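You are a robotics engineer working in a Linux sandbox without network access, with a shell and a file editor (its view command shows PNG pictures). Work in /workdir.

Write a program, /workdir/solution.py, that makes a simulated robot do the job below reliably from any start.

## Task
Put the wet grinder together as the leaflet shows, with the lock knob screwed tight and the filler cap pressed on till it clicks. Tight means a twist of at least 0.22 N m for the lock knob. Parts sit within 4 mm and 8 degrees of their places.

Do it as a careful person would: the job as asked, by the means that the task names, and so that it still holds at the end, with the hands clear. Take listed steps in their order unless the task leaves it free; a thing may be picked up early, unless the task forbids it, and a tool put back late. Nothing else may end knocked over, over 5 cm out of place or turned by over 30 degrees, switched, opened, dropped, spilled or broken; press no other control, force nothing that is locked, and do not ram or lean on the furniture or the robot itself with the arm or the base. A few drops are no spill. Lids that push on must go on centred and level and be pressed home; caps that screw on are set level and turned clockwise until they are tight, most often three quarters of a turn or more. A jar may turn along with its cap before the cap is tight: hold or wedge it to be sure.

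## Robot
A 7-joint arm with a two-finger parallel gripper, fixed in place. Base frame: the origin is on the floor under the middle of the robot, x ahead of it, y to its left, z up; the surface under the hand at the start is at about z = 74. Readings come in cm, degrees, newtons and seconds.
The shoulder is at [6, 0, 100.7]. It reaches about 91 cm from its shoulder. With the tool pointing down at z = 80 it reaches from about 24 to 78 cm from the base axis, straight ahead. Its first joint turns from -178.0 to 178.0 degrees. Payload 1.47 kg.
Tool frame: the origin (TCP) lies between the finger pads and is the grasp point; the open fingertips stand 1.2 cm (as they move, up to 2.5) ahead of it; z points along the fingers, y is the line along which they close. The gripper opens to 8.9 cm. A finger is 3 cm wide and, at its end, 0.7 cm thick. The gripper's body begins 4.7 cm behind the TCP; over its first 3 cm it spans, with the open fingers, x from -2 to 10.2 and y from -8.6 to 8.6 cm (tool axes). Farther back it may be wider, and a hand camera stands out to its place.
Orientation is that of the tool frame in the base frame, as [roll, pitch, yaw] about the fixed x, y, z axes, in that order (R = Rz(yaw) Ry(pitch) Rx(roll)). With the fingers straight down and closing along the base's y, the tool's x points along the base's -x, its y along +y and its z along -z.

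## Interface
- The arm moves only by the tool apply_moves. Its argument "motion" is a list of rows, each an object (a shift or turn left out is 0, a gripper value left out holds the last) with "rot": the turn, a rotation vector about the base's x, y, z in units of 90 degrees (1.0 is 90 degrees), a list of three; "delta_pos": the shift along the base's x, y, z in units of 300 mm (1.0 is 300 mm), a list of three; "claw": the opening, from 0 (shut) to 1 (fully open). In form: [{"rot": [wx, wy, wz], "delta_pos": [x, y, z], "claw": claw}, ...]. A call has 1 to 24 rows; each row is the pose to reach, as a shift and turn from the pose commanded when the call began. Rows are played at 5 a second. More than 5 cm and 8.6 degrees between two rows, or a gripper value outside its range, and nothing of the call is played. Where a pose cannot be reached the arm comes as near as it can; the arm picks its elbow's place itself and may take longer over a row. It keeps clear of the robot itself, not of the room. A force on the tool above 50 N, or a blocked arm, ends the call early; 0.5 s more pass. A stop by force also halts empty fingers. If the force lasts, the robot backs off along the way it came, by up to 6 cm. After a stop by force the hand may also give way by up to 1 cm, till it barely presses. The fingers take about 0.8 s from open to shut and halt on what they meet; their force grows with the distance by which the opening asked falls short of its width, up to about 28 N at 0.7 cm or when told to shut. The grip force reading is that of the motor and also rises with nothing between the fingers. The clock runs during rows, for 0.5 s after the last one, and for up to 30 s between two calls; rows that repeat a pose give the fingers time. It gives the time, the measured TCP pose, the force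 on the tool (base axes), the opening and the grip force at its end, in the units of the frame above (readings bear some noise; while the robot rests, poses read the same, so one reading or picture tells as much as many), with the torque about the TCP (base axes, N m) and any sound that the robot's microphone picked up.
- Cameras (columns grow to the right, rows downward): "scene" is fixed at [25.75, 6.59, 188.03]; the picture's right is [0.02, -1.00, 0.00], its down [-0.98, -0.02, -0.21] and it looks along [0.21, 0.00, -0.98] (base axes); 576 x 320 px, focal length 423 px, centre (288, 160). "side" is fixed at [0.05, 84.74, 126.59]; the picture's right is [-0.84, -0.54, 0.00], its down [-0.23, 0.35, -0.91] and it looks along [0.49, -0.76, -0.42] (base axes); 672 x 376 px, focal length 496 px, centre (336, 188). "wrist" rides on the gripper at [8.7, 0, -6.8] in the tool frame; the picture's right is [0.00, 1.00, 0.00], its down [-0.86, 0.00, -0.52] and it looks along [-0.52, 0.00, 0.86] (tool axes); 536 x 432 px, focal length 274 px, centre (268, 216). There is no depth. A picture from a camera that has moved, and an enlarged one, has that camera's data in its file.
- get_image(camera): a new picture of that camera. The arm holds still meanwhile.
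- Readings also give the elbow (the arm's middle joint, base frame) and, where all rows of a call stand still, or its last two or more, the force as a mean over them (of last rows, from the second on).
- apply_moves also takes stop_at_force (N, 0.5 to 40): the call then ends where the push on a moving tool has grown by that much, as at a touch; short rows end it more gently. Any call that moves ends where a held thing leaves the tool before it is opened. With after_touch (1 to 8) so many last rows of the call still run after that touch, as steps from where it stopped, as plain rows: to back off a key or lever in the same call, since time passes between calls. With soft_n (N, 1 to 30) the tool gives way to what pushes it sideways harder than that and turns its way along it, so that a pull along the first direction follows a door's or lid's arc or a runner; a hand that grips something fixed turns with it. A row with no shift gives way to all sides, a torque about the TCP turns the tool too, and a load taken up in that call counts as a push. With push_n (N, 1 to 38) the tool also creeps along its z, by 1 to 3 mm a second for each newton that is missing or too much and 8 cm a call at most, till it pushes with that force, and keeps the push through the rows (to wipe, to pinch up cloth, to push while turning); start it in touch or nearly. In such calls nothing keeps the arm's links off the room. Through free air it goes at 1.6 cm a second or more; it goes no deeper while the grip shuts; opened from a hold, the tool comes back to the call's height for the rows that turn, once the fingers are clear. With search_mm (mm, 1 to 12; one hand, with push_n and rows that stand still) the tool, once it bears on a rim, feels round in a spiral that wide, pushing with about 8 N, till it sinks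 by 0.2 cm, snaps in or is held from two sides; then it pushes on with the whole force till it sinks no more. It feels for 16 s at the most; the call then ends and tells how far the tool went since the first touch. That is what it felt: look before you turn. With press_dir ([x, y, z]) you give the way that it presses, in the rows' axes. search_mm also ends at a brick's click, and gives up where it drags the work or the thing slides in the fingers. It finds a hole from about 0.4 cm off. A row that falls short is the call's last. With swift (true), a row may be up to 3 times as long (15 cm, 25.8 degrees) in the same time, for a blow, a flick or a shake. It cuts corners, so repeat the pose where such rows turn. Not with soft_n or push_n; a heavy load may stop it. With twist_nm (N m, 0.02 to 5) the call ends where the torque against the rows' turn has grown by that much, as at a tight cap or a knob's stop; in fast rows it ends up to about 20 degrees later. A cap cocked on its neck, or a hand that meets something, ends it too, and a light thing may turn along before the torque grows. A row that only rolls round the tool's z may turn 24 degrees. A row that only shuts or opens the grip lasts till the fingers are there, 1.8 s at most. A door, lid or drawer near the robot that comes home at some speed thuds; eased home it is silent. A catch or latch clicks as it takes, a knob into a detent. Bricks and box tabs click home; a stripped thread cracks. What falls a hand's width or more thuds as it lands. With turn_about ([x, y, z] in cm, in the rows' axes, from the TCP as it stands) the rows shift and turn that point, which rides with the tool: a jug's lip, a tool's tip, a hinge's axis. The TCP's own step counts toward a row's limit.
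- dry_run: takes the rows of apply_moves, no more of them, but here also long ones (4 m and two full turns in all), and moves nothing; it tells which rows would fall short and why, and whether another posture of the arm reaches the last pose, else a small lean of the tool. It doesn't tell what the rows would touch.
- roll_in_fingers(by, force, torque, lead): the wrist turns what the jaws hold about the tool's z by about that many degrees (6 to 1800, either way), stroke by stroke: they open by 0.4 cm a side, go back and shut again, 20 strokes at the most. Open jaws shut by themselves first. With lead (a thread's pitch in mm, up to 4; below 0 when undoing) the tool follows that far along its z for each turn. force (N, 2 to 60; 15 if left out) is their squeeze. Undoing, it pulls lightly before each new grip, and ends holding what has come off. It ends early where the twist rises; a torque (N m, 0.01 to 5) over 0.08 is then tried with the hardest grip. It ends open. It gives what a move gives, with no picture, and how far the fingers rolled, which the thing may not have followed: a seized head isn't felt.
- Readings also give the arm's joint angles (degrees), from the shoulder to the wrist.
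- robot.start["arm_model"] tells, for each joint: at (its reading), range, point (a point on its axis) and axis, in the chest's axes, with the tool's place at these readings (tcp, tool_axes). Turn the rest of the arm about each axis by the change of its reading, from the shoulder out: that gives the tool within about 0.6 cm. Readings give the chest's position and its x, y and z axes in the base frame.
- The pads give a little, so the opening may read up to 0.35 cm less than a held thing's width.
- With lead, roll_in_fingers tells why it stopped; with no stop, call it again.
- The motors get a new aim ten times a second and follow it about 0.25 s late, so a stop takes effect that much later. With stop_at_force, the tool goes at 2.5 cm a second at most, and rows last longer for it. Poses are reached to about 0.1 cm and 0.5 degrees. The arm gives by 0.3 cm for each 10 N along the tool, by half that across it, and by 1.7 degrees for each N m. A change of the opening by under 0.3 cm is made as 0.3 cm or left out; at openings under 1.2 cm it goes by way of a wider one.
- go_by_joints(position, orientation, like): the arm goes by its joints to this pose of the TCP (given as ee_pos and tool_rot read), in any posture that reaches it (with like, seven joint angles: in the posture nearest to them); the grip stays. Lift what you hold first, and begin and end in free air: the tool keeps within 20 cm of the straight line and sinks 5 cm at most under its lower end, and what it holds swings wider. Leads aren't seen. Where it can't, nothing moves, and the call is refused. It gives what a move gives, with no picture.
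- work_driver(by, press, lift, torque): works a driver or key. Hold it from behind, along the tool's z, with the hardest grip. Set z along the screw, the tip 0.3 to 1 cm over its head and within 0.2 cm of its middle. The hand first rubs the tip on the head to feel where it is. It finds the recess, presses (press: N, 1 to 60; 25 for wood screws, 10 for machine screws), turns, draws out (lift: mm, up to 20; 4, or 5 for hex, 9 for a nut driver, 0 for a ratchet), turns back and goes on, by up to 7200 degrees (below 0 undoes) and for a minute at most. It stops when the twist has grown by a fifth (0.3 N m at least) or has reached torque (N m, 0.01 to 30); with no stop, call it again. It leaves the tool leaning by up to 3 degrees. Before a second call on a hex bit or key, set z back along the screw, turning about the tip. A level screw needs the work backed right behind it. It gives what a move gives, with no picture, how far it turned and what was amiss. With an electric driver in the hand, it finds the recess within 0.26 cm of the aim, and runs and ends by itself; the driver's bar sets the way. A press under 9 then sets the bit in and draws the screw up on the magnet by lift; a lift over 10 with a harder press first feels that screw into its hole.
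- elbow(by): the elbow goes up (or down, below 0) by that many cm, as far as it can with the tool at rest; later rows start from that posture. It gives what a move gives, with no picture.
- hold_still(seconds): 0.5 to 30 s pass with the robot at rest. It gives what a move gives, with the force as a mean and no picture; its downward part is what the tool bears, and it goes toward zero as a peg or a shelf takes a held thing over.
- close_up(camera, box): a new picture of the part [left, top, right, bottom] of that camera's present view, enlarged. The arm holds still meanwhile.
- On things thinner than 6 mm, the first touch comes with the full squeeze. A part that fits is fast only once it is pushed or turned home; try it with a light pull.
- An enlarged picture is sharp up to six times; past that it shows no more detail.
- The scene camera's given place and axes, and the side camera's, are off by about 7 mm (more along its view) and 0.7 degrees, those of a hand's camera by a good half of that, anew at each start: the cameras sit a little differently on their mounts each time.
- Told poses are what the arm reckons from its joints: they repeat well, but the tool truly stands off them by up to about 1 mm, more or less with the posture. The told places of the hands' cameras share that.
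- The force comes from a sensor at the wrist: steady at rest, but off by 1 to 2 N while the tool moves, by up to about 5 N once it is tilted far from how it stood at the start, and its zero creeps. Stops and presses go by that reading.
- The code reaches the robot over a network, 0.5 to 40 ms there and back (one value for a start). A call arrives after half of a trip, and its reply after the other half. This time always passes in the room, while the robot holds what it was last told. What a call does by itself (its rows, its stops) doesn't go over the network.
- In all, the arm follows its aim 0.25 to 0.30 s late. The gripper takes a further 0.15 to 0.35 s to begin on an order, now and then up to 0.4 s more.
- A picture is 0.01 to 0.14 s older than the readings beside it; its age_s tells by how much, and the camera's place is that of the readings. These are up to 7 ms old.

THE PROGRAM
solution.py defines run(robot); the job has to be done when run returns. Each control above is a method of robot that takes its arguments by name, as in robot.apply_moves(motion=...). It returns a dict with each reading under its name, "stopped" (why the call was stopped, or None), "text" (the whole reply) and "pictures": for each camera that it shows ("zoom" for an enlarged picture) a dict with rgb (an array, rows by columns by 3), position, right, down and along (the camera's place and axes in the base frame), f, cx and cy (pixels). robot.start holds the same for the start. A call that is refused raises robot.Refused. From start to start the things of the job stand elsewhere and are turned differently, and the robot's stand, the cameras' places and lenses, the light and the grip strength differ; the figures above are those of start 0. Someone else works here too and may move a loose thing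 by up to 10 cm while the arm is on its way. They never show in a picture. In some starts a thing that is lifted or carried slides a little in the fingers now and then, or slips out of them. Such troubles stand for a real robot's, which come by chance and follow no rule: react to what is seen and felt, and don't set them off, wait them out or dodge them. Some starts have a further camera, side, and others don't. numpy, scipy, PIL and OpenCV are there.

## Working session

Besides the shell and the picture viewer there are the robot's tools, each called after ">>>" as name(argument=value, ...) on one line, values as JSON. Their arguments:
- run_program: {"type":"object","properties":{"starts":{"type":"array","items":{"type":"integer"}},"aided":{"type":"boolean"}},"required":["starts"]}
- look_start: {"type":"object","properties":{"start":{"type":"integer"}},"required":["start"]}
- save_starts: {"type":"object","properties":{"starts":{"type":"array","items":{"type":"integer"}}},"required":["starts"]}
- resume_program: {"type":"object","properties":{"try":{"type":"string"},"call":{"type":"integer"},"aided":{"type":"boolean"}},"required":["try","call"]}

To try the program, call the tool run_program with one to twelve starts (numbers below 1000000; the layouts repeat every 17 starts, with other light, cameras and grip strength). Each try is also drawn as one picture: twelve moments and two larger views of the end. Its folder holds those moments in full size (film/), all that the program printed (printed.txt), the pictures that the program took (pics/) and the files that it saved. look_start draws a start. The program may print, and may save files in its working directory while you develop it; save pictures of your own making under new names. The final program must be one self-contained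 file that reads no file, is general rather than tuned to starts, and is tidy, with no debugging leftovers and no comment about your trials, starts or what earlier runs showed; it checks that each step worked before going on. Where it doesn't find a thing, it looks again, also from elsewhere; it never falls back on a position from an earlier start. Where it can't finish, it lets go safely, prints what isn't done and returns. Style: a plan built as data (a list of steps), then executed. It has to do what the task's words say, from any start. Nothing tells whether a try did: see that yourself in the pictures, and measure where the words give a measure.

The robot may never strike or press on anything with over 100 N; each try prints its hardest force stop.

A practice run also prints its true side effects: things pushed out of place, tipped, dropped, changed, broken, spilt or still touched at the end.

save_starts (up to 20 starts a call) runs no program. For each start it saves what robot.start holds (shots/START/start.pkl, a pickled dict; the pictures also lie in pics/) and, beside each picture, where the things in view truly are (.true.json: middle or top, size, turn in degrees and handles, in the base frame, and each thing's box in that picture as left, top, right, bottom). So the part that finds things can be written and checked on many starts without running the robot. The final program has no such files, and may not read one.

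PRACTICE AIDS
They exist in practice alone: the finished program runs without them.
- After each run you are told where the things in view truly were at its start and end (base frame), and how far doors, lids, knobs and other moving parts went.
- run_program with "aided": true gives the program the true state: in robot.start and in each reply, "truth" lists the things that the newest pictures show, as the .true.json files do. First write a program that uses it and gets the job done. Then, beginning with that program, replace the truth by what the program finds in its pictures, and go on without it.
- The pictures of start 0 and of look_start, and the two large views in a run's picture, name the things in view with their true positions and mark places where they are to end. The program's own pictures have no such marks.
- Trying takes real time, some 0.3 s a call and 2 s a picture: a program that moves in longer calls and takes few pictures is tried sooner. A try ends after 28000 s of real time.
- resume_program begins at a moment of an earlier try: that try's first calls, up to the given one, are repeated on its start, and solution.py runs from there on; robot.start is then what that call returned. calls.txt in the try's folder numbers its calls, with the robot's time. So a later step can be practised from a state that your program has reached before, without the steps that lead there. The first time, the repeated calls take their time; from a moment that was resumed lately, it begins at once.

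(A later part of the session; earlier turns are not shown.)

```bash
cd /workdir/dev; cat src/d_arm.py src/g_run.py
```

```text
# ---------------------------------------------------------------- room for the hand

class HeightMap:
    """The height of whatever stands on the table, with every solid widened by a margin."""
    CORNER, CELL, CELLS = np.array([-25.0, -100.0]), 0.1, (2000, 1350)

    def __init__(self, solids, margin, table):
        self.heights = np.full(self.CELLS, table, np.float32)
        for solid in sorted(solids, key=lambda points: points[:, 2].max()):
            hull, top = cv2.convexHull(self.cells(solid)), float(solid[:, 2].max())
            cv2.fillConvexPoly(self.heights, hull, top)
            cv2.polylines(self.heights, [hull], True, top, max(1, round(2 * margin / self.CELL)))

    def cells(self, points):
        cells = np.rint((points[..., :2] - self.CORNER) / self.CELL)
        return np.clip(cells, 0, np.array(self.CELLS[::-1]) - 1).astype(np.int32)

    def under(self, points):
        cells = self.cells(points)
        return self.heights[cells[..., 1], cells[..., 0]]

    def gap(self, pose, points):
        points = mapped(pose, points)
        return (points[:, 2] - self.under(points)).min()


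def finger_points(opening, spacing):
    y, tip = opening / 2, fingertip(opening)
    link = [block((-0.9, 0.9), (y + 1.2 + s, y + 1.9 + s), (tip - 3.7 - 1.15 * s,) * 2, spacing)
            for s in np.arange(0, 2.9, 0.4)]
    finger = np.vstack([block((-1.55, 1.55), (y, y + 0.7), (tip, tip - 1.15), spacing),
                        block((-1.55, 1.55), (y, y + 1.35), (tip - 1.15, tip - 4.3), spacing), *link])
    return np.vstack([finger, finger * (1, -1, 1)])


HAND_POINTS = np.vstack([
    block((-2.0, 2.8), (-5, 5), (-4.7, -8), 0.8), block((-3.0, 3.3), (-5, 5), (-8.3, -15), 1.0),
    block((-5.7, -3.3), (-1.7, 1.7), (-8.3, -12.3), 0.8), block((-6, 6), (-6, 6), (-17, -29), 2.0),
    mapped(frame((9.3, 0, -8.6), pitch=-31), block(*[(-1.3, 1.3)] * 3, 0.8)),
    mapped(frame((5.8, 0, -11.0), pitch=-30), block((-2.8, 2.8), (-0.6, 0.6), (-0.5, 0.5), 0.8))])


def wrist_turn(pose):
    """Roughly the angle of the last joint at a tool pose."""
    return wrap(180.0 + bearing(pose[:3, 3]) - yaw_of(pose))


def stretch(pose):
    """How far the wrist is from the shoulder at a tool pose: in all, and outward."""
    place, along = pose[:3, 3], pose[:3, 2]
    outward = direction(bearing(place - 24.7 * along))
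    across = outward - (outward @ along) * along
    wrist = place - 24.7 * along - 7.6 * across / norm(across) - SHOULDER
    return norm(wrist), wrist @ outward


def reachable(pose, spare=0.0):
    in_all, outward = stretch(pose)
    return in_all < FULL_STRETCH + spare and outward > LEAST_STRETCH - 4 * spare


def comfortable(pose):
    return reachable(pose) and abs(wrist_turn(pose)) < (150 if pose[2, 2] < -0.97 else 135)


def blend(start, goal, wound=None):
    """A straight move as a function of its share, and its turn, the way round that the last joint allows."""
    wound = wrist_turn(start) if wound is None else wound
    first, last = yaw_of(start), yaw_of(goal)
    needed = wound - wrist_turn(goal) + wrap(bearing(goal[:3, 3]) - bearing(start[:3, 3]))
    spin = needed + wrap(last - first - needed)
    lean = turn_between(frame(yaw=-first) @ start, frame(yaw=-last) @ goal)

    def at(share):
        pose = frame(yaw=first + share * spin) @ nudge([0, 0, 0, *share * lean]) @ frame(yaw=-first) @ start
        pose[:3, 3] = start[:3, 3] + share * (goal[:3, 3] - start[:3, 3])
        return pose
    return at, abs(spin) + norm(lean)


# ---------------------------------------------------------------- the arm

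class Arm:
    def __init__(self, robot):
        self.robot, self.state, self.sounds = robot, robot.start, ''
        self.wrist = robot.start['pictures']['wrist']
        self.lens = inv(self.tool) @ camera_of(self.wrist)      # the camera in the tool's frame
        self.aim = self.tool                                    # the pose last commanded
        self.holding = None                                     # the width of what the fingers hold
        self.wary = False                                       # things may not be where they are thought to be

    @property
    def tool(self):
        roll, pitch, yaw = self.state['tool_rot']
        return frame(self.state['ee_pos'], yaw, pitch, roll)

    @property
    def opening(self):
        return self.state['width']

    def call(self, control, aim=None, **arguments):
        """Work one of the robot's controls, which is to end at aim; tells whether it was stopped early."""
        try:
            self.state = getattr(self.robot, control)(**arguments)
        except self.robot.Refused as refusal:
            raise Trouble(f'{control} was refused: {refusal}')
        stopped = self.state['stopped'] or ''
        self.aim = self.tool if aim is None or stopped or 'out of reach' in self.state['text'] else aim
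        self.sounds += self.state['text'].partition('heard')[2].partition('\n')[0]
        if self.holding and ('left the tool' in stopped or self.opening < 0.8 * self.holding):
            self.holding = None
            raise Trouble('it slipped out of the fingers')
        return bool(stopped)

    def play(self, poses, **options):
        rows = [{'delta_pos': ((pose[:3, 3] - self.aim[:3, 3]) / 30).tolist(),
                 'rot': (turn_between(self.aim, pose) / 90).tolist()} for pose in poses]
        return self.call('apply_moves', poses[-1], motion=rows, **options)

    def move(self, goal, speed=3.5):
        """Go straight through free air to a pose, by at most speed cm a row, starting and ending softly."""
        at, turn = blend(self.aim, goal, self.state['joint angles'][6])
        rows = int(1.5 * max(distance(self.aim, goal) / speed, turn / 8.0, 1.5)) + 1
        if rows > 23:
            self.move(at(0.5), speed)
            return self.move(goal, speed)
        path = [at(s * s * (3 - 2 * s)) for s in np.arange(rows + 1) / rows]
        if self.play(path[1:] + [goal], **({'stop_at_force': 12} if self.wary else {})):
            raise Trouble(f'the arm was stopped: {self.state["stopped"]}')
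        missed = distance(self.tool, goal)
        if missed > 1.0 or norm(self.state['force'][:2]) > 11:
            nearest = np.argmin([distance(pose, self.aim) + norm(turn_between(pose, self.aim)) for pose in path])
            self.play(path[nearest::-1])
            self.aim = self.tool
            raise Trouble('the arm fell short of its aim or touched something')
        if missed > 0.2 or norm(turn_between(self.tool, goal)) > 0.8:
            self.aim = self.tool

    def unwind(self, goal):
        """Go to a pose in free air with the elbow up and the wrist untwisted."""
        self.call('go_by_joints', position=goal[:3, 3].tolist(),
                  orientation=Rotation.from_matrix(goal[:3, :3]).as_euler('xyz', degrees=True).tolist(),
                  like=[float(bearing(goal[:3, 3])), 0, 0, 100, 0, 85, float(wrist_turn(goal))])
        if distance(self.tool, goal) > 1.2:
            raise Trouble('the arm fell short of its aim')

    def creep(self, goal, step=0.25, force=None):
        """Go straight to a pose in even steps; tells whether the force guard stopped it."""
        back = (self.aim - goal)[:3, 3]
        rows = int(norm(back) / step) + 1
        poses = [shifted(goal, back * (1 - k / rows)) for k in range(1, rows + 1)]
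        guard = {'stop_at_force': force} if force else {}
        return any(self.play(poses[first:first + 24], **guard) for first in range(0, rows, 24))

    def settle(self, goal):
        """Come down onto a pose from just above it, taking out the sideways error on the way."""
        self.creep(lifted(goal, 0.35), 0.3)
        self.aim = shifted(self.aim, (self.tool - self.aim)[:3, 3] * (1, 1, 0))
        self.creep(goal, 0.2)

    def feel(self, force):
        """Push down, feeling round for the way in."""
        self.call('apply_moves', motion=[{}] * 2, push_n=force, search_mm=3, press_dir=[0, 0, -1])

    def roll(self, angle, step, sink=0.0, **options):
        """Turn about the upright, clockwise below 0; tells whether the turn was stopped."""
        rows, place = int(abs(angle) / step) + 1, self.aim[:3, 3]
        return self.call('apply_moves', lifted(swung(self.aim, place, angle * UP), -sink), **options, motion=[
            {'rot': [0, 0, angle / 90 * k / rows], 'delta_pos': [0, 0, -sink / 30 * k / rows]}
            for k in range(1, rows + 1)])

    def grip(self, opening):
        self.holding = None
        self.call('apply_moves', self.aim, motion=[{'claw': float(np.clip(opening / FULL_OPENING, 0, 1))}] * 2)

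    def look(self, point=None, radius=0.0):
        """A wrist picture: the whole view, or enlarged round a point."""
        if point is None:
            picture = self.robot.get_image(camera='wrist')['pictures']['wrist']
        else:
            size = np.array(self.wrist['rgb'].shape[1::-1])
            local = mapped(inv(self.tool @ self.lens), point)
            scale = self.wrist['f'] / max(local[2], 1.0)
            half = size / 2 * np.clip(2 * radius * scale / size[1], 1 / 6, 1)
            middle = np.clip((self.wrist['cx'], self.wrist['cy']) + scale * local[:2], half, size - half)
            box = np.clip([middle - half, middle + half], 0, size).ravel().tolist()
            picture = self.robot.close_up(camera='wrist', box=box)['pictures']['zoom']
        return View(picture, self.tool @ self.lens, self.tool, self.opening)




def run(robot):
    fitter, undone = Fitter(robot), list(PLAN)
    try:
        while undone:
            fitter.carry_out(undone[0])
            undone.pop(0)
    except Trouble as trouble:
        print(f'Giving up: {trouble}.  Not done: ' + ', '.join(f'{step.action} {step.part}' for step in undone))
    try:
        fitter.stand_clear()
    except Trouble as trouble:
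        print(f'The hand could not be drawn back: {trouble}')
```

>>> run_program(starts=[105,116,106,110])

```text
start 105: the program ran to its end; ended at 445 s after 262 calls; force stops 0; side effects: none; picture: runs/064_start105/film.png
truly, at the start (base frame, cm): wet grinder middle [25.7, 48.7, 85.6], turned -46.0 degrees; drive ring middle [47.4, 42.4, 75.0], turned -45.0 degrees; grinder drum middle [2.5, 61.4, 79.4], turned -41.0 degrees; nylon washer middle [55.5, 34.3, 75.4], turned -45.0 degrees; roller holder middle [42.1, 35.0, 77.3], turned -45.0 degrees; roller stone middle [30.7, 25.2, 78.2], turned -45.0 degrees; batter wiper middle [35.9, 29.9, 77.7], turned -135.0 degrees; roller stone middle [37.2, 18.6, 78.2], turned -45.0 degrees; batter wiper middle [41.5, 24.2, 77.7], turned -135.0 degrees; pressure plate middle [48.9, 28.8, 75.2], turned -45.0 degrees; steel spring middle [51.5, 37.6, 75.3], turned -45.0 degrees; drum lid middle [18.7, 80.3, 77.9], turned -42.0 degrees; lock knob middle [53.0, 47.4, 75.5], turned -45.0 degrees; filler cap middle [59.5, 40.4, 75.1], turned -45.0 degrees; teal tray middle [44.9, 32.2, 76.7], turned -45.0 degrees
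truly, at the end (base frame, cm): wet grinder middle [25.7, 48.7, 85.6], turned -46.0 degrees; drive ring middle [22.1, 45.3, 82.1], turned 70.0 degrees; grinder drum middle [22.2, 45.2, 88.1], turned -76.0 degrees; nylon washer middle [22.1, 45.3, 91.3], turned -12.0 degrees; roller holder middle [22.1, 45.3, 89.4], turned -43.0 degrees; roller stone middle [-0.6, 61.4, 77.8], turned -12.0 degrees; batter wiper middle [35.9, 29.9, 77.7], turned -135.0 degrees; roller stone middle [37.2, 18.6, 78.2], turned -45.0 degrees; batter wiper middle [41.5, 24.2, 77.7], turned -135.0 degrees; pressure plate middle [48.9, 28.8, 75.2], turned -45.0 degrees; steel spring middle [51.5, 37.6, 75.3], turned -45.0 degrees; drum lid middle [18.7, 80.3, 77.9], turned -42.0 degrees; lock knob middle [53.0, 47.4, 75.5], turned -45.0 degrees; filler cap middle [59.5, 40.4, 75.1], turned -45.0 degrees
place first stone: injected drop
place first stone: the fingers caught on something
place first stone: the arm was stopped: stopped in row 1: the arm was blocked (arm near the robot's body); the commanded pose is now the measured one
place first stone: the arm was stopped: stopped in row 1: the arm was blocked (arm near the robot's body); the commanded pose is now the measured one
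place first stone: the arm was stopped: stopped in row 1: the arm was blocked (arm near the robot's body); the commanded pose is now the measured one
Giving up: could not place the first stone.  Not done: place first stone, place second stone, place first wiper, place second wiper, place pressure plate, place spring, place lock knob, tighten lock knob, place lid, place filler cap, press filler cap
The hand could not be drawn back: the arm was stopped: stopped in row 1: the arm was blocked (arm near the robot's body); the commanded pose is now the measured one

start 116: the program ran to its end; ended at 1071 s after 626 calls; force stops 0; side effects: none; picture: runs/064_start116/film.png
truly, at the start (base frame, cm): wet grinder middle [29.4, 45.5, 85.6], turned -43.0 degrees; drive ring middle [51.2, 37.9, 75.0], turned -44.0 degrees; grinder drum middle [6.1, 57.0, 79.4], turned -41.0 degrees; nylon washer middle [59.5, 30.0, 75.4], turned -44.0 degrees; roller holder middle [46.1, 30.4, 77.3], turned -44.0 degrees; roller stone middle [34.9, 20.3, 78.2], turned -44.0 degrees; batter wiper middle [40.0, 25.2, 77.7], turned -134.0 degrees; roller stone middle [41.6, 13.9, 78.2], turned -44.0 degrees; batter wiper middle [45.7, 19.6, 77.7], turned -134.0 degrees; pressure plate middle [53.0, 24.4, 75.2], turned -44.0 degrees; steel spring middle [55.4, 33.2, 75.3], turned -44.0 degrees; drum lid middle [21.4, 78.1, 77.9], turned -45.0 degrees; lock knob middle [56.7, 43.0, 75.5], turned -44.0 degrees; filler cap middle [63.4, 36.2, 75.1], turned -44.0 degrees; teal tray middle [48.9, 27.6, 76.7], turned -44.0 degrees
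truly, at the end (base frame, cm): wet grinder middle [29.4, 45.5, 85.6], turned -43.0 degrees; grinder drum middle [26.0, 41.8, 88.1], turned -80.0 degrees; roller holder middle [26.0, 41.9, 89.4], turned -44.0 degrees; roller stone middle [29.8, 38.5, 88.3], turned -41.0 degrees; batter wiper middle [30.1, 46.2, 88.1], turned -44.0 degrees; roller stone middle [22.2, 45.3, 88.3], turned 139.0 degrees; batter wiper middle [21.9, 37.5, 88.1], turned 136.0 degrees; pressure plate middle [26.0, 41.9, 93.2], turned -6.0 degrees; drum lid middle [26.0, 41.9, 96.6], turned -58.0 degrees; lock knob middle [26.0, 41.8, 97.0], turned -70.0 degrees; filler cap middle [26.0, 41.9, 100.1], turned 129.0 degrees
place first stone: injected drop
place second stone: injected drop

start 106: the program ran to its end; ended at 1163 s after 678 calls; force stops 0; side effects: none; picture: runs/064_start106/film.png
truly, at the start (base frame, cm): wet grinder middle [39.0, 39.6, 85.6], turned -48.0 degrees; drive ring middle [62.1, 34.4, 75.0], turned -44.0 degrees; grinder drum middle [16.6, 53.5, 79.4], turned -46.0 degrees; roller holder middle [56.9, 26.9, 77.3], turned -44.0 degrees; roller stone middle [45.7, 16.9, 78.2], turned -44.0 degrees; batter wiper middle [50.8, 21.6, 77.7], turned -134.0 degrees; roller stone middle [52.4, 10.4, 78.2], turned -44.0 degrees; batter wiper middle [56.6, 16.1, 77.7], turned -134.0 degrees; pressure plate middle [63.9, 20.8, 75.2], turned -44.0 degrees; steel spring middle [66.3, 29.6, 75.3], turned -44.0 degrees; drum lid middle [35.9, 72.4, 77.9], turned -49.0 degrees; lock knob middle [67.7, 39.4, 75.5], turned -44.0 degrees; filler cap middle [74.3, 32.6, 75.1], turned -44.0 degrees
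truly, at the end (base frame, cm): wet grinder middle [39.0, 39.6, 85.6], turned -48.0 degrees; grinder drum middle [35.3, 36.4, 88.1], turned -72.0 degrees; roller holder middle [35.3, 36.4, 89.4], turned -48.0 degrees; roller stone middle [38.8, 32.7, 88.3], turned -46.0 degrees; batter wiper middle [39.8, 40.3, 88.1], turned -48.0 degrees; roller stone middle [31.8, 40.1, 88.3], turned 134.0 degrees; batter wiper middle [30.8, 32.4, 88.1], turned 132.0 degrees; pressure plate middle [35.3, 36.4, 93.2], turned -17.0 degrees; drum lid middle [35.3, 36.4, 96.6], turned -60.0 degrees; filler cap middle [35.3, 36.4, 100.1], turned -28.0 degrees
place first stone: injected drop
place first stone: it slipped out of the fingers
place second stone: injected drop
place spring: it is not where it was

start 110: the program ran to its end; ended at 1011 s after 570 calls; force stops 0; side effects: none; picture: runs/064_start110/film.png
truly, at the start (base frame, cm): wet grinder middle [32.6, 41.1, 85.6], turned -41.0 degrees; drive ring middle [56.0, 35.6, 75.0], turned -48.0 degrees; grinder drum middle [9.0, 54.2, 79.4], turned -38.0 degrees; nylon washer middle [63.6, 27.0, 75.4], turned -48.0 degrees; roller holder middle [50.3, 28.5, 77.3], turned -48.0 degrees; roller stone middle [38.3, 19.3, 78.2], turned -48.0 degrees; batter wiper middle [43.8, 23.7, 77.7], turned -138.0 degrees; roller stone middle [44.5, 12.4, 78.2], turned -48.0 degrees; batter wiper middle [49.1, 17.7, 77.7], turned -138.0 degrees; pressure plate middle [56.8, 21.9, 75.2], turned -48.0 degrees; steel spring middle [59.8, 30.5, 75.3], turned -48.0 degrees; drum lid middle [25.0, 75.0, 77.9], turned -51.0 degrees; lock knob middle [61.9, 40.2, 75.5], turned -48.0 degrees; filler cap middle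 [68.0, 32.9, 75.1], turned -48.0 degrees
truly, at the end (base frame, cm): wet grinder middle [32.6, 41.1, 85.6], turned -41.0 degrees; grinder drum middle [29.4, 37.5, 88.1], turned -46.0 degrees; roller holder middle [29.4, 37.4, 89.4], turned -42.0 degrees; roller stone middle [25.4, 40.8, 88.3], turned 140.0 degrees; batter wiper middle [33.4, 41.9, 88.1], turned -42.0 degrees; roller stone middle [33.3, 34.1, 88.3], turned -39.0 degrees; batter wiper middle [25.4, 33.0, 88.1], turned 138.0 degrees; pressure plate middle [29.3, 37.3, 93.2], turned -11.0 degrees; drum lid middle [29.4, 37.4, 96.6], turned -69.0 degrees; lock knob middle [29.4, 37.4, 97.0], turned -73.0 degrees; filler cap middle [29.4, 37.4, 100.1], turned 143.0 degrees
place drum: it slipped out of the fingers
place nylon washer: it slipped out of the fingers
place roller holder: it slipped out of the fingers
place first stone: the fingers met something on the way down
place second stone: injected drop
```

```bash
cd /workdir/dev; cat src/f_work.py
```

```text
# ---------------------------------------------------------------- the plan

PARTS = {'drive ring': RING, 'drum': DRUM, 'nylon washer': WASHER, 'roller holder': HOLDER,
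         'first stone': STONE, 'second stone': STONE, 'first wiper': WIPER, 'second wiper': WIPER,
         'pressure plate': PLATE, 'spring': SPRING, 'lock knob': KNOB, 'lid': LID, 'filler cap': CAP}


@dataclass(frozen=True)
class Step:
    action: str                 # the method of Fitter that does it
    part: str
    guide: str = ''             # the thing from which the seat is measured
    seats: tuple = ()           # poses of the part in the guide's frame; any free one will do
    entry: float = 0.0          # the part first meets the others this far above its seat
    guard: float = 4.0          # the force, in N, that counts as a touch
    play: float = 0.4           # a touch this far above the seat counts as home
    grips: tuple = ()           # in place of the kind's own
    detour: Optional['Step'] = None     # where to set the part down first if there is little room to grip it


def on_axis(height, yaw=0.0):
    return (frame(height * UP, yaw),)


def either_side(angle, radius, height):
    return tuple(frame(yaw=a) @ frame((radius, 0, height)) for a in (angle, angle + 180))


def tipped(angle, y=0.0):
    """The drum rolled about a point of its underside, in its own frame."""
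    return frame((0, y, -DRUM.height), roll=angle) @ frame((0, -y, DRUM.height))


# Screwing the knob down drags the holder a little clockwise, so it is set ahead by that much.
HOLDER_SEATS = on_axis(-4.9, 3.0)
RING_ASIDE = Step('place', 'drive ring', 'spindle', (frame((0, -7.0, -14.7)),), grips=leaning(0.95, 1.0))

# A stone has small flats round it: set down on one, it does not roll off and turn the holder.  Its cradle holds it
# on an edge between two flats.  A disturbed stone is first stood in the open, where it comes to rest on a flat;
# one that has toppled is laid there, taken aslant and turned through a right angle.
HALF_FLAT = 6.0
STONE_SEATS = tuple(seat @ frame(roll=side * HALF_FLAT) for seat in either_side(90, 5.75, -4.1) for side in (-1, 1))
STAND_ASIDE = Step('place', 'stone', 'clearing', tuple(frame(3.8 * UP, yaw) for yaw in range(0, 360, 30)))
LAY_ASIDE = Step('place', 'stone', 'clearing', on_axis(4.3))
STAND_UP = Step('place', 'stone', 'clearing', tuple(frame(3.8 * UP, pitch=pitch) for pitch in (-90, 90)),
                grips=(Grip(3.0, -48, -0.7), Grip(2.9, -56, -0.8)))

PLAN = [
    Step('survey', 'bench'),
    Step('place', 'drive ring', 'spindle', on_axis(-14.7), 15.9, detour=RING_ASIDE),
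    Step('place', 'drum', 'spindle', on_axis(-6.25), 14.7, guard=8.0),
    Step('place', 'nylon washer', 'spindle', on_axis(-5.8), 6.3),
    Step('place', 'roller holder', 'spindle', HOLDER_SEATS, 10.8),
    Step('align', 'roller holder', 'spindle', HOLDER_SEATS, grips=(Grip(0.75),)),
    Step('place', 'first stone', 'roller holder', STONE_SEATS, 6.2),
    Step('place', 'second stone', 'roller holder', STONE_SEATS, 6.2),
    Step('place', 'first wiper', 'roller holder', either_side(0, 3.6, -1.0), 3.9, guard=6.0, play=0.2),
    Step('place', 'second wiper', 'roller holder', either_side(0, 3.6, -1.0), 3.9, guard=6.0, play=0.2),
    Step('place', 'pressure plate', 'spindle', on_axis(-3.2), 4.9),
    Step('place', 'spring', 'spindle', on_axis(-1.4), 3.2),
    Step('place', 'lock knob', 'spindle', on_axis(1.66), 0.7, guard=3.0, play=0.3),
    Step('tighten', 'lock knob', 'spindle', on_axis(0.85), 0.8, grips=(Grip(1.5),)),
    Step('place', 'lid', 'spindle', on_axis(3.2), 1.5),
    Step('place', 'filler cap', 'lid', on_axis(0.3), 1.1, guard=12.0),
    Step('press', 'filler cap', 'lid', on_axis(0.3), guard=16.0),
]

TIGHT = 0.32            # N m
THREAD_LEAD = 0.125
STROKE = 240.0
FIRM_GRIP = 24.5        # N; enough to carry the drum upright
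DRUM_LEAN = 24.0
RUB = 0.2
LEEWAY = 0.35           # how far from its seat a part may be seen
IN_PLACE = (0.3, 0.3, 0.05, 0, 0, 4)        # the slack of a part whose height is known
SEATED = (0.1, 0.1, 0.4, 1, 1, 4)
IN_HAND = (0.1, 0.1, 0.1, 2, 2, 2)          # the slack of a part between the fingers
SLIDING = (0.02, 0.02, 0.5, 0.3, 0.3, 0.3)  # of one that may have slid down
SHIFTING = (0.1, 0.1, 0.3, 0.5, 0.5, 0.5)   # or sideways too
SWINGING = (0.1, 0.1, 0.3, 3, 3, 2)         # and of one that may also have turned
HEAVY = (DRUM, *STONES, LID)


# ---------------------------------------------------------------- doing a step

class Fitter:
    def __init__(self, robot):
        self.things = {name: Thing(name, kind) for name, kind in PARTS.items()}
        self.bench = Bench(robot, list(self.things.values()))
        self.arm = self.bench.arm
        self.things.update(spindle=self.bench.spindle, clearing=self.bench.clearing)
        self.as_seen = None     # how the camera saw the held part when the fingers had just shut

    def next_part(self, step):
        """Of two like parts, the one nearer the grinder goes first, while its choice of seats is free."""
        return min((part for part in self.bench.parts if PARTS[step.part] in part.guises and not part.seated),
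                   key=lambda part: distance(part.pose, self.bench.grinder.pose))

    def choose(self, step, part):
        """The handiest way: its cost, the turn by which the part is taken, the grip, and the seat."""
        bench, kind, guide = self.bench, part.kind, self.things[step.guide].pose
        tight, roomy = bench.heights(0.15, part), bench.heights(0.5, part)
        fingers = np.vstack([finger_points(kind.width + more, 0.35) for more in (0.5, kind.gap)])

        def cost(tool, rise, retreat=0.0):
            if not (comfortable(tool) and reachable(lifted(tool @ frame(-retreat * UP), rise))):
                return np.inf
            if tight.gap(tool, fingers) < 0.05 or tight.gap(tool, HAND_POINTS) < 0.3:
                return np.inf
            cramped = 1.5 * (roomy.gap(tool, fingers) < 0.05) + 5 * (roomy.gap(tool, HAND_POINTS) < 0.6)
            return abs(wrist_turn(tool)) / 100 + abs(tool[2, 1]) + cramped

        seats = [seat for seat in step.seats if not any(
            other.seated and other.kind is kind and distance(other.pose, guide @ seat) < 2 for other in bench.parts)]
        seats = [swung(seat, seat[:3, 3], yaw_of(turn) * UP) for seat in seats for turn in kind.alike()]
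        grips, options = step.grips or kind.grips, []
        for grip in grips:
            tool = kind.tool(grip)
            taking, turn = min(((cost(part.pose @ turn @ tool, grip.depth + 3.5), turn) for turn in kind.alike()),
                               key=lambda option: option[0])
            placing, seat = min(((cost(guide @ seat @ tool, max(step.entry, 6.0), 3.0), seat) for seat in seats),
                                key=lambda option: option[0])
            options.append((taking + placing + abs(grip.pitch - grips[0].pitch) / 5, turn, grip, seat))
        return min(options, key=lambda option: option[0])

    def pick(self, part, grip, top_view):
        bench, arm, kind, tool = self.bench, self.arm, part.kind, part.kind.tool(grip)
        above = grip.depth + (3.8 if kind is STONE else 0.0)
        arm.grip(kind.width + kind.gap)
        bench.travel(lifted(part.pose @ tool, above + 3.0))
        view = arm.look(part.place, kind.size)
        seen, quality = refind(view, kind, part.pose, 0.5, IN_PLACE, 3)
        pose = fit([top_view, view], kind, part.pose, kind.slack, 0.2, seeds=[part.pose, seen])[0]
        if quality < 0.45 or distance(pose, part.pose) > 0.6:
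            raise Trouble('it is not where it was')
        part.pose, goal = pose, pose @ tool
        arm.creep(lifted(goal, above + 1.2), 0.6)
        arm.settle(lifted(goal, above + 0.4))
        if arm.creep(goal, 0.3, force=5) and distance(arm.tool, goal) > 0.3:
            raise Trouble('the fingers met something on the way down')
        arm.grip(0)
        part.disturbed = True
        if abs(arm.opening - kind.width) > 0.35:
            raise Trouble('the fingers did not close on it')
        off = inv(arm.tool) @ goal
        bench.load, arm.holding, arm.sounds, arm.wary = part, arm.opening, '', False
        bench.held = nudge([off[0, 3], 0, off[2, 3], 0, turn_between(np.eye(4), off)[1], 0]) @ inv(tool)
        pose, quality, _ = fit([arm.look(part.place, kind.size)], kind, arm.tool @ bench.held, IN_HAND, 0.15)
        self.as_seen = inv(arm.tool) @ pose if quality > 0.4 else bench.held

    def check_hold(self, touched=False):
        """Allow for any slide of the part between the fingers: the simplest motion that explains the picture."""
        bench, tool, kind = self.bench, self.arm.tool, self.bench.load.kind
        before, across = tool @ self.as_seen, tool[:3, 1]
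        place, rising = before[:3, 3], UP - across[2] * across
        view = self.arm.look(place, kind.size + 1.0)
        plumb = place + np.arange(-3.6 if kind is DRUM else -1.8, 0.31, 0.06)[:, None] * rising
        plane = (plumb[:, None] + np.arange(-0.6, 0.61, 0.06)[:, None] * tool[:3, 0]).reshape(-1, 3)
        motions = [(1.2, [0], plumb, SLIDING)]
        if kind.swings:
            motions.append((1.4, range(-30, 31, 2), plane, SWINGING))
        elif touched or kind in HEAVY:
            motions.append((1.4, [0], plane, SHIFTING))
        guesses = [(1.0, before, IN_HAND), (1.1, before, SLIDING)]
        for handicap, angles, places, slack in motions:
            turns = [nudge([0, 0, 0, *angle * across]) @ shifted(before, -place) for angle in angles]
            guesses += [(handicap, start, slack) for _, start in search(view, kind, turns, places, 0.08)]
        best, now = 0.1, before
        for handicap, start, slack in guesses:
            pose, quality, _ = fit([view], kind, start, slack, 0.12)
            merit = quality * likeness(view, kind, pose) / handicap
            if quality > 0.4 and merit > best:
                best, now = merit, pose
        if distance(now, before) > 0.1 or kind.swings and norm(turn_between(before, now)) > 2.5:
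            now = inv(tool) @ now
            bench.held, self.as_seen = now @ inv(self.as_seen) @ bench.held, now

    def overlook(self, thing, tool):
        """A close picture of a thing from above, with the hand turned as nearly like tool as it can be."""
        bench, room, bulk = self.bench, self.bench.heights(2.0), self.bench.bulk()
        for turn, far in product((0, 25, -25, 50, -50, 90, -90, 135, -135, 180), range(13, 28)):
            lookout = bench.sighting(thing.place, frame(yaw=turn) @ tool, (0, -0.44 * far, 0.9 * far))
            if comfortable(lookout) and room.gap(lookout, bulk) > 2.0:
                bench.travel(lookout)
                break
        return self.arm.look(thing.place, thing.kind.size)

    def sight(self, guide, tool):
        """Measure the guide afresh, with the hand turned as it will be at the seat."""
        pose, quality = refind(self.overlook(guide, tool), guide.kind, guide.pose,
                               0.6, (0.3, 0.3, 0.01, 0, 0, 4 * (guide.kind is HOLDER)), 9)
        if quality < 0.5:
            raise Trouble(f'the {guide.name} is not where it was')
        guide.pose = pose

    def lift(self, part):
        """Take up the load; gives the angle by which it is tipped, which eases it for a weak grip."""
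        arm, lean = self.arm, 0.0
        if part.kind is DRUM and arm.state['grasp_force'] < FIRM_GRIP:
            side = np.sign(mapped(inv(part.pose), self.bench.grinder.place)[1])
            lean, shares = side * DRUM_LEAN, (1 - np.cos(np.linspace(0, np.pi, 15)[1:])) / 2
            arm.play([part.pose @ tipped(lean * share, -10.2 * side) @ inv(part.pose) @ arm.aim for share in shares])
        arm.move(lifted(arm.aim, 2.5), 0.6)
        return lean

    def carry(self, pose):
        """Bring the held part to a pose, looking at it before it passes over anything and at the end."""
        bench, speed = self.bench, 2.0 if self.bench.load.kind in HEAVY else 3.0
        for waypoint in bench.route(pose @ inv(bench.held))[:-1][:1]:
            self.arm.move(waypoint, speed)
            self.check_hold()
        bench.travel(pose @ inv(bench.held), speed)
        self.check_hold()

    def straighten(self, step, seat, lean):
        """Right the tipped drum as it goes over the stud, then let it rub on the shaft, which bears part of it."""
        depths = np.linspace(0.2, step.entry - 0.8, 24)
        path = [lifted(seat, step.entry - depth) @ frame((0, np.interp(depth, (6.3, 7.5), (0, RUB)), 0))
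                @ tipped(np.interp(depth, (0, 4.4), (lean, 0))) @ inv(self.bench.held) for depth in depths]
        self.arm.play(path, stop_at_force=18)

    def lower(self, step, seat):
        """Go down till the part is home, feeling for the way where it catches."""
        arm, feels = self.arm, 0

        def short():
            return (arm.tool @ self.bench.held - seat)[2, 3]

        for _ in range(9):
            before = short()
            arm.creep(lifted(arm.aim, -0.45 - before), 0.2, force=step.guard)
            if short() > step.play and before - short() < 0.1:
                self.check_hold(touched=True)
                if short() > step.play:
                    if feels == 2:
                        return False
                    arm.feel(10)
                    feels += 1
            if short() <= step.play:
                return True
        return False

    def insert(self, step, seat, lean=0.0):
        """Carry the held part over a seat and lower it; if it does not go home, draw it up again."""
        arm, over = self.arm, lifted(seat @ tipped(lean), step.entry)
        self.carry(lifted(over, 2.5))
        over = over @ inv(self.bench.held)
        arm.move(lifted(over, 1.3), 1.0)
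        arm.settle(lifted(over, 0.4))
        if lean:
            self.straighten(step, seat, lean)
        home = self.lower(step, seat)
        if not home:
            arm.creep(lifted(arm.aim, 2.5 + (over - arm.aim)[2, 3]), 0.4)
        return home

    def release(self, part, pose):
        self.arm.grip(part.kind.width + part.kind.gap)
        self.bench.load, part.pose = None, pose
        self.withdraw(3.0)

    def withdraw(self, height):
        if self.arm.creep(self.arm.aim @ frame((0, 0, -height)), 0.5, force=8):
            raise Trouble('the fingers caught on something')

    def sits(self, part):
        """Whether a part is seen where it should be, at a second look from above if need be."""
        def seen(view):
            pose, quality = refind(view, kind, part.pose, 0.5, SEATED, 30 if kind is KNOB else 6)
            return quality * likeness(view, kind, pose) > least and distance(pose, part.pose) < LEEWAY

        kind, least = part.kind, 0.1 if part.kind is STONE else 0.17
        return seen(self.arm.look(part.place, kind.size + 0.5)) or seen(self.overlook(part, self.arm.tool))

    def fell_home(self, step, part):
        """Whether a part that was last seen over a seat sits there now."""
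        last_seen = part.pose
        for seat in step.seats:
            part.pose = self.things[step.guide].pose @ seat
            if apart(part.pose, last_seen) < 3.0 and self.sits(part):
                return True
        part.pose = last_seen
        return False

    def next_leg(self, step, part):
        """The step itself, or what has to be done with the part before it."""
        def lies_at(leg):
            return apart(part.pose, self.things[leg.guide].pose @ leg.seats[0]) < 3.0

        if part.kind in STONES and part.disturbed:
            self.bench.choose_clearing(part)
            if part.kind is FLAT_STONE:
                return STAND_UP if lies_at(LAY_ASIDE) else LAY_ASIDE
            if not lies_at(STAND_ASIDE):
                return STAND_ASIDE
            part.pose = frame(part.place, yaw_of(part.pose), roll=HALF_FLAT)
        if step.detour and not lies_at(step.detour) and self.choose(step, part)[0] > 1.5:
            return step.detour
        return step

    def transfer(self, step, part, top_view):
        """Take a part from where it lies to a seat."""
        bench, arm, guide, kind = self.bench, self.arm, self.things[step.guide], part.kind
        cost, turn, grip, seat = self.choose(step, part)
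        if cost == np.inf:
            raise Trouble('there is no room to grip it')
        part.pose = part.pose @ turn
        self.pick(part, grip, top_view)
        lean = self.lift(part)
        for _ in range(3):
            if step.entry and kind not in (DRUM, LID):
                self.sight(guide, guide.pose @ seat @ inv(bench.held))
            if self.insert(step, guide.pose @ seat, lean):
                break
        else:
            raise Trouble('it does not go on')
        self.release(part, guide.pose @ seat)
        arm.move(lifted(arm.aim, grip.depth + 2.0 + 3.8 * (kind is STONE)))
        if step is STAND_UP:
            part.kind, part.pose = STONE, frame(mapped(part.pose, -2.0 * UP), angle_of(-part.pose[:3, 2]))

    def fetch(self, step, part):
        """Bring a part to its seat, by as many legs as that takes, and see that it sits there."""
        for _ in range(5):
            top_view = self.bench.locate(part)
            leg = self.next_leg(step, part)
            self.transfer(leg, part, top_view)
            if leg is step:
                break
        if leg is not step or not self.sits(part):
            raise Trouble('it does not sit in its place')

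    def reach_round(self, goal, opening):
        """Bring the open fingers down round a seated part."""
        self.arm.grip(opening)
        self.bench.travel(lifted(goal, 4.0))
        self.arm.creep(lifted(goal, 2.3), 0.6)
        self.arm.settle(lifted(goal, 1.9))
        if self.arm.creep(goal, 0.3, force=5):
            raise Trouble('the fingers met something on the way down')

    # The actions of the plan.

    def survey(self, _):
        self.bench.survey()

    def place(self, step):
        part = self.next_part(step)
        if not self.fell_home(step, part):
            self.fetch(step, part)
        part.seated = True

    def align(self, step):
        """Turn the holder within its play on the spindle till its pegs lie along the grinder."""
        arm, holder, tool, opening = self.arm, self.things[step.part], HOLDER.tool(step.grips[0]), 4.3
        seat = min((self.things[step.guide].pose @ step.seats[0] @ turn for turn in HOLDER.alike()),
                   key=lambda pose: abs(wrist_turn(pose @ tool)))
        for tolerance in (1.2, 1.2, 2.0, 3.0):
            self.sight(holder, seat @ tool)
            error = wrap(2 * (yaw_of(seat) - yaw_of(holder.pose))) / 2
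            if abs(error) < tolerance:
                return
            self.reach_round(seat @ frame(yaw=-error) @ tool, opening)
            arm.grip(0)
            arm.roll(error, 1.5, twist_nm=0.5)
            arm.grip(opening)
            self.withdraw(3.0)
            holder.pose = seat
        raise Trouble('it does not stay in line')

    def tighten(self, step):
        """Turn the knob, stroke by stroke, till two strokes running end at the twist that is wanted."""
        arm, knob, stops = self.arm, self.things[step.part], 0
        seat, opening = self.things[step.guide].pose @ step.seats[0], KNOB.width + KNOB.gap
        wound = frame(seat[:3, 3], bearing(seat[:3, 3]) + 180 + STROKE / 2) @ KNOB.tool(step.grips[0])
        self.reach_round(lifted(wound, step.entry), opening)
        for _ in range(16):
            arm.grip(0)
            angle, step_angle = (-40, 2.5) if stops else (-STROKE, 15.5)
            stopped = arm.roll(angle, step_angle, THREAD_LEAD * -angle / 360, twist_nm=TIGHT)
            stops = stops + 1 if stopped and 'torque' in arm.state['stopped'] else 0
            arm.grip(opening)
            if stops == 2:
                knob.pose = frame(seat[:3, 3], yaw_of(arm.tool))
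                self.withdraw(step.grips[0].depth + 5.0)
                if not self.sits(knob):
                    raise Trouble('it jams before it is down')
                return
            arm.roll((yaw_of(wound) - yaw_of(arm.aim) + 20) % 360 - 20, 20)
        raise Trouble('the knob does not get tight')

    def press(self, step):
        """Press the cap with the fingertips if it has not clicked yet."""
        arm, cap = self.arm, self.things[step.part]
        if 'snap' in arm.sounds:
            return
        goal = hand(cap.place + fingertip(2.0) * UP, bearing(cap.place) + 180)
        arm.grip(2.0)
        self.bench.travel(lifted(goal, 3.0))
        arm.creep(lifted(goal, 0.8), 0.5)
        arm.creep(lifted(goal, -0.9), 0.1, force=step.guard)
        self.withdraw(5.0)
        if 'snap' not in arm.sounds:
            raise Trouble('it does not click')

    # When something goes wrong.

    def untwist(self):
        """Where the arm has wound itself up, take the easy posture again, high above everything."""
        arm, joints = self.arm, self.arm.state['joint angles']
        if abs(joints[2]) > 75 or abs(joints[4]) > 110:
            top = at_ease(bearing(arm.tool[:3, 3]))
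            with suppress(Trouble):
                self.bench.travel(top)
            if arm.tool[2, 3] > TABLE + 30:
                arm.unwind(top)

    def recover(self):
        """Get the hand free after a mishap, leaving the part where it can be taken again."""
        bench, arm, part = self.bench, self.arm, self.bench.load
        arm.wary = True
        if part and arm.holding:
            self.untwist()
            self.check_hold(touched=True)
            if self.insert(Step('place', part.name, entry=3.0), part.pose):
                self.release(part, part.pose)
        elif part:
            pose = arm.tool @ bench.held
            self.release(part, frame((*pose[:2, 3], bench.level(part.kind, pose[:3, 3])), yaw_of(pose)))
        else:
            arm.grip(arm.opening + 1.0)
            self.withdraw(3.0)

    def free_hand(self):
        for _ in range(3):
            with suppress(Trouble):
                self.recover()
            if not self.bench.load:
                return
        raise Trouble('the part in the hand cannot be put down')

    def carry_out(self, step):
        for _ in range(5):
            try:
                self.untwist()
                return getattr(self, step.action)(step)
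            except Trouble as trouble:
                print(f'{step.action} {step.part}: {trouble}')
                self.free_hand()
        raise Trouble(f'could not {step.action} the {step.part}')

    def stand_clear(self):
        """Let go of anything still held, on whatever lies below it, and draw the hand back."""
        arm = self.arm
        if self.bench.load:
            with suppress(Trouble):
                arm.creep(lifted(arm.aim, TABLE - arm.aim[2, 3]), 0.5, force=4)
            self.release(self.bench.load, arm.tool @ self.bench.held)
        self.bench.travel(at_ease(bearing(arm.tool[:3, 3])))
```

```bash
cd /workdir/dev; cat lg.sh; tail -n 60 ../runs/064_start105/printed.txt | cut -c1-260; tail -n 30 ../runs/064_start105/calls.txt | cut -c1-220
```

```text
#!/bin/bash
d=$(ls -d /workdir/runs/$(printf %03d ${1%%:*})_start$([[ $1 == *:* ]] && echo ${1##*:} || echo "*")); 
sed -n "/$2/,/$3/p" $d/log.txt | awk -v all=$4 '/^>/{sec=$2} /^[!S]|SLIDE|HELD|SEEN|chose|^> (recover|align|tighten|press)/{print;next} /^>/{if(all)print;next} /   fit/{if(sec!="locate"&&sec!="find"&&(all||sec!="check_hold"))print;next} {if(all||sec=="lower"||sec=="align"||sec=="press"||/push_n|stopped/||(sec=="pick"&&/mean force/&&$0!~/ 0\.[0-9] J/))print}' | sed -e 's/ mean force: \[[^]]*\]//' -e 's/; the commanded.*//' -e 's/the force on the tool changed by as much as was asked/FORCE/' -e "s/'stop_at_force'/sf/" -e "s/'search_mm.*-1\]//" -e 's/, /,/g' -e 's/ calls.*//' -e 's/apply //' -e 's/array//g' -e 's/ J \[[^]]*\]//' -e 's/  */ /g' | cut -c1-200
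place first stone: injected drop
place first stone: the fingers caught on something
place first stone: the arm was stopped: stopped in row 1: the arm was blocked (arm near the robot's body); the commanded pose is now the measured one
place first stone: the arm was stopped: stopped in row 1: the arm was blocked (arm near the robot's body); the commanded pose is now the measured one
place first stone: the arm was stopped: stopped in row 1: the arm was blocked (arm near the robot's body); the commanded pose is now the measured one
Giving up: could not place the first stone.  Not done: place first stone, place second stone, place first wiper, place second wiper, place pressure plate, place spring, place lock knob, tighten lock knob, place lid, place filler cap, press filler cap
The hand could not be drawn back: the arm was stopped: stopped in row 1: the arm was blocked (arm near the robot's body); the commanded pose is now the measured one
233 412.7 s apply_moves
234 413.6 s apply_moves
235 414.6 s apply_moves
236 415.9 s apply_moves
237 417.3 s apply_moves
238 418.6 s apply_moves
239 419.6 s apply_moves
240 420.5 s apply_moves
241 422.0 s apply_moves
242 422.0 s get_image
243 425.1 s close_up
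244 426.1 s apply_moves
245 427.0 s apply_moves
246 428.0 s apply_moves
247 428.6 s apply_moves
248 429.5 s apply_moves
249 429.5 s get_image
250 432.7 s close_up
251 433.8 s apply_moves
252 434.7 s apply_moves
253 435.7 s apply_moves
254 436.3 s apply_moves
255 437.3 s apply_moves
256 437.3 s get_image
257 440.6 s close_up
258 441.7 s apply_moves
259 442.6 s apply_moves
260 443.6 s apply_moves
261 444.2 s apply_moves
262 445.2 s apply_moves
```

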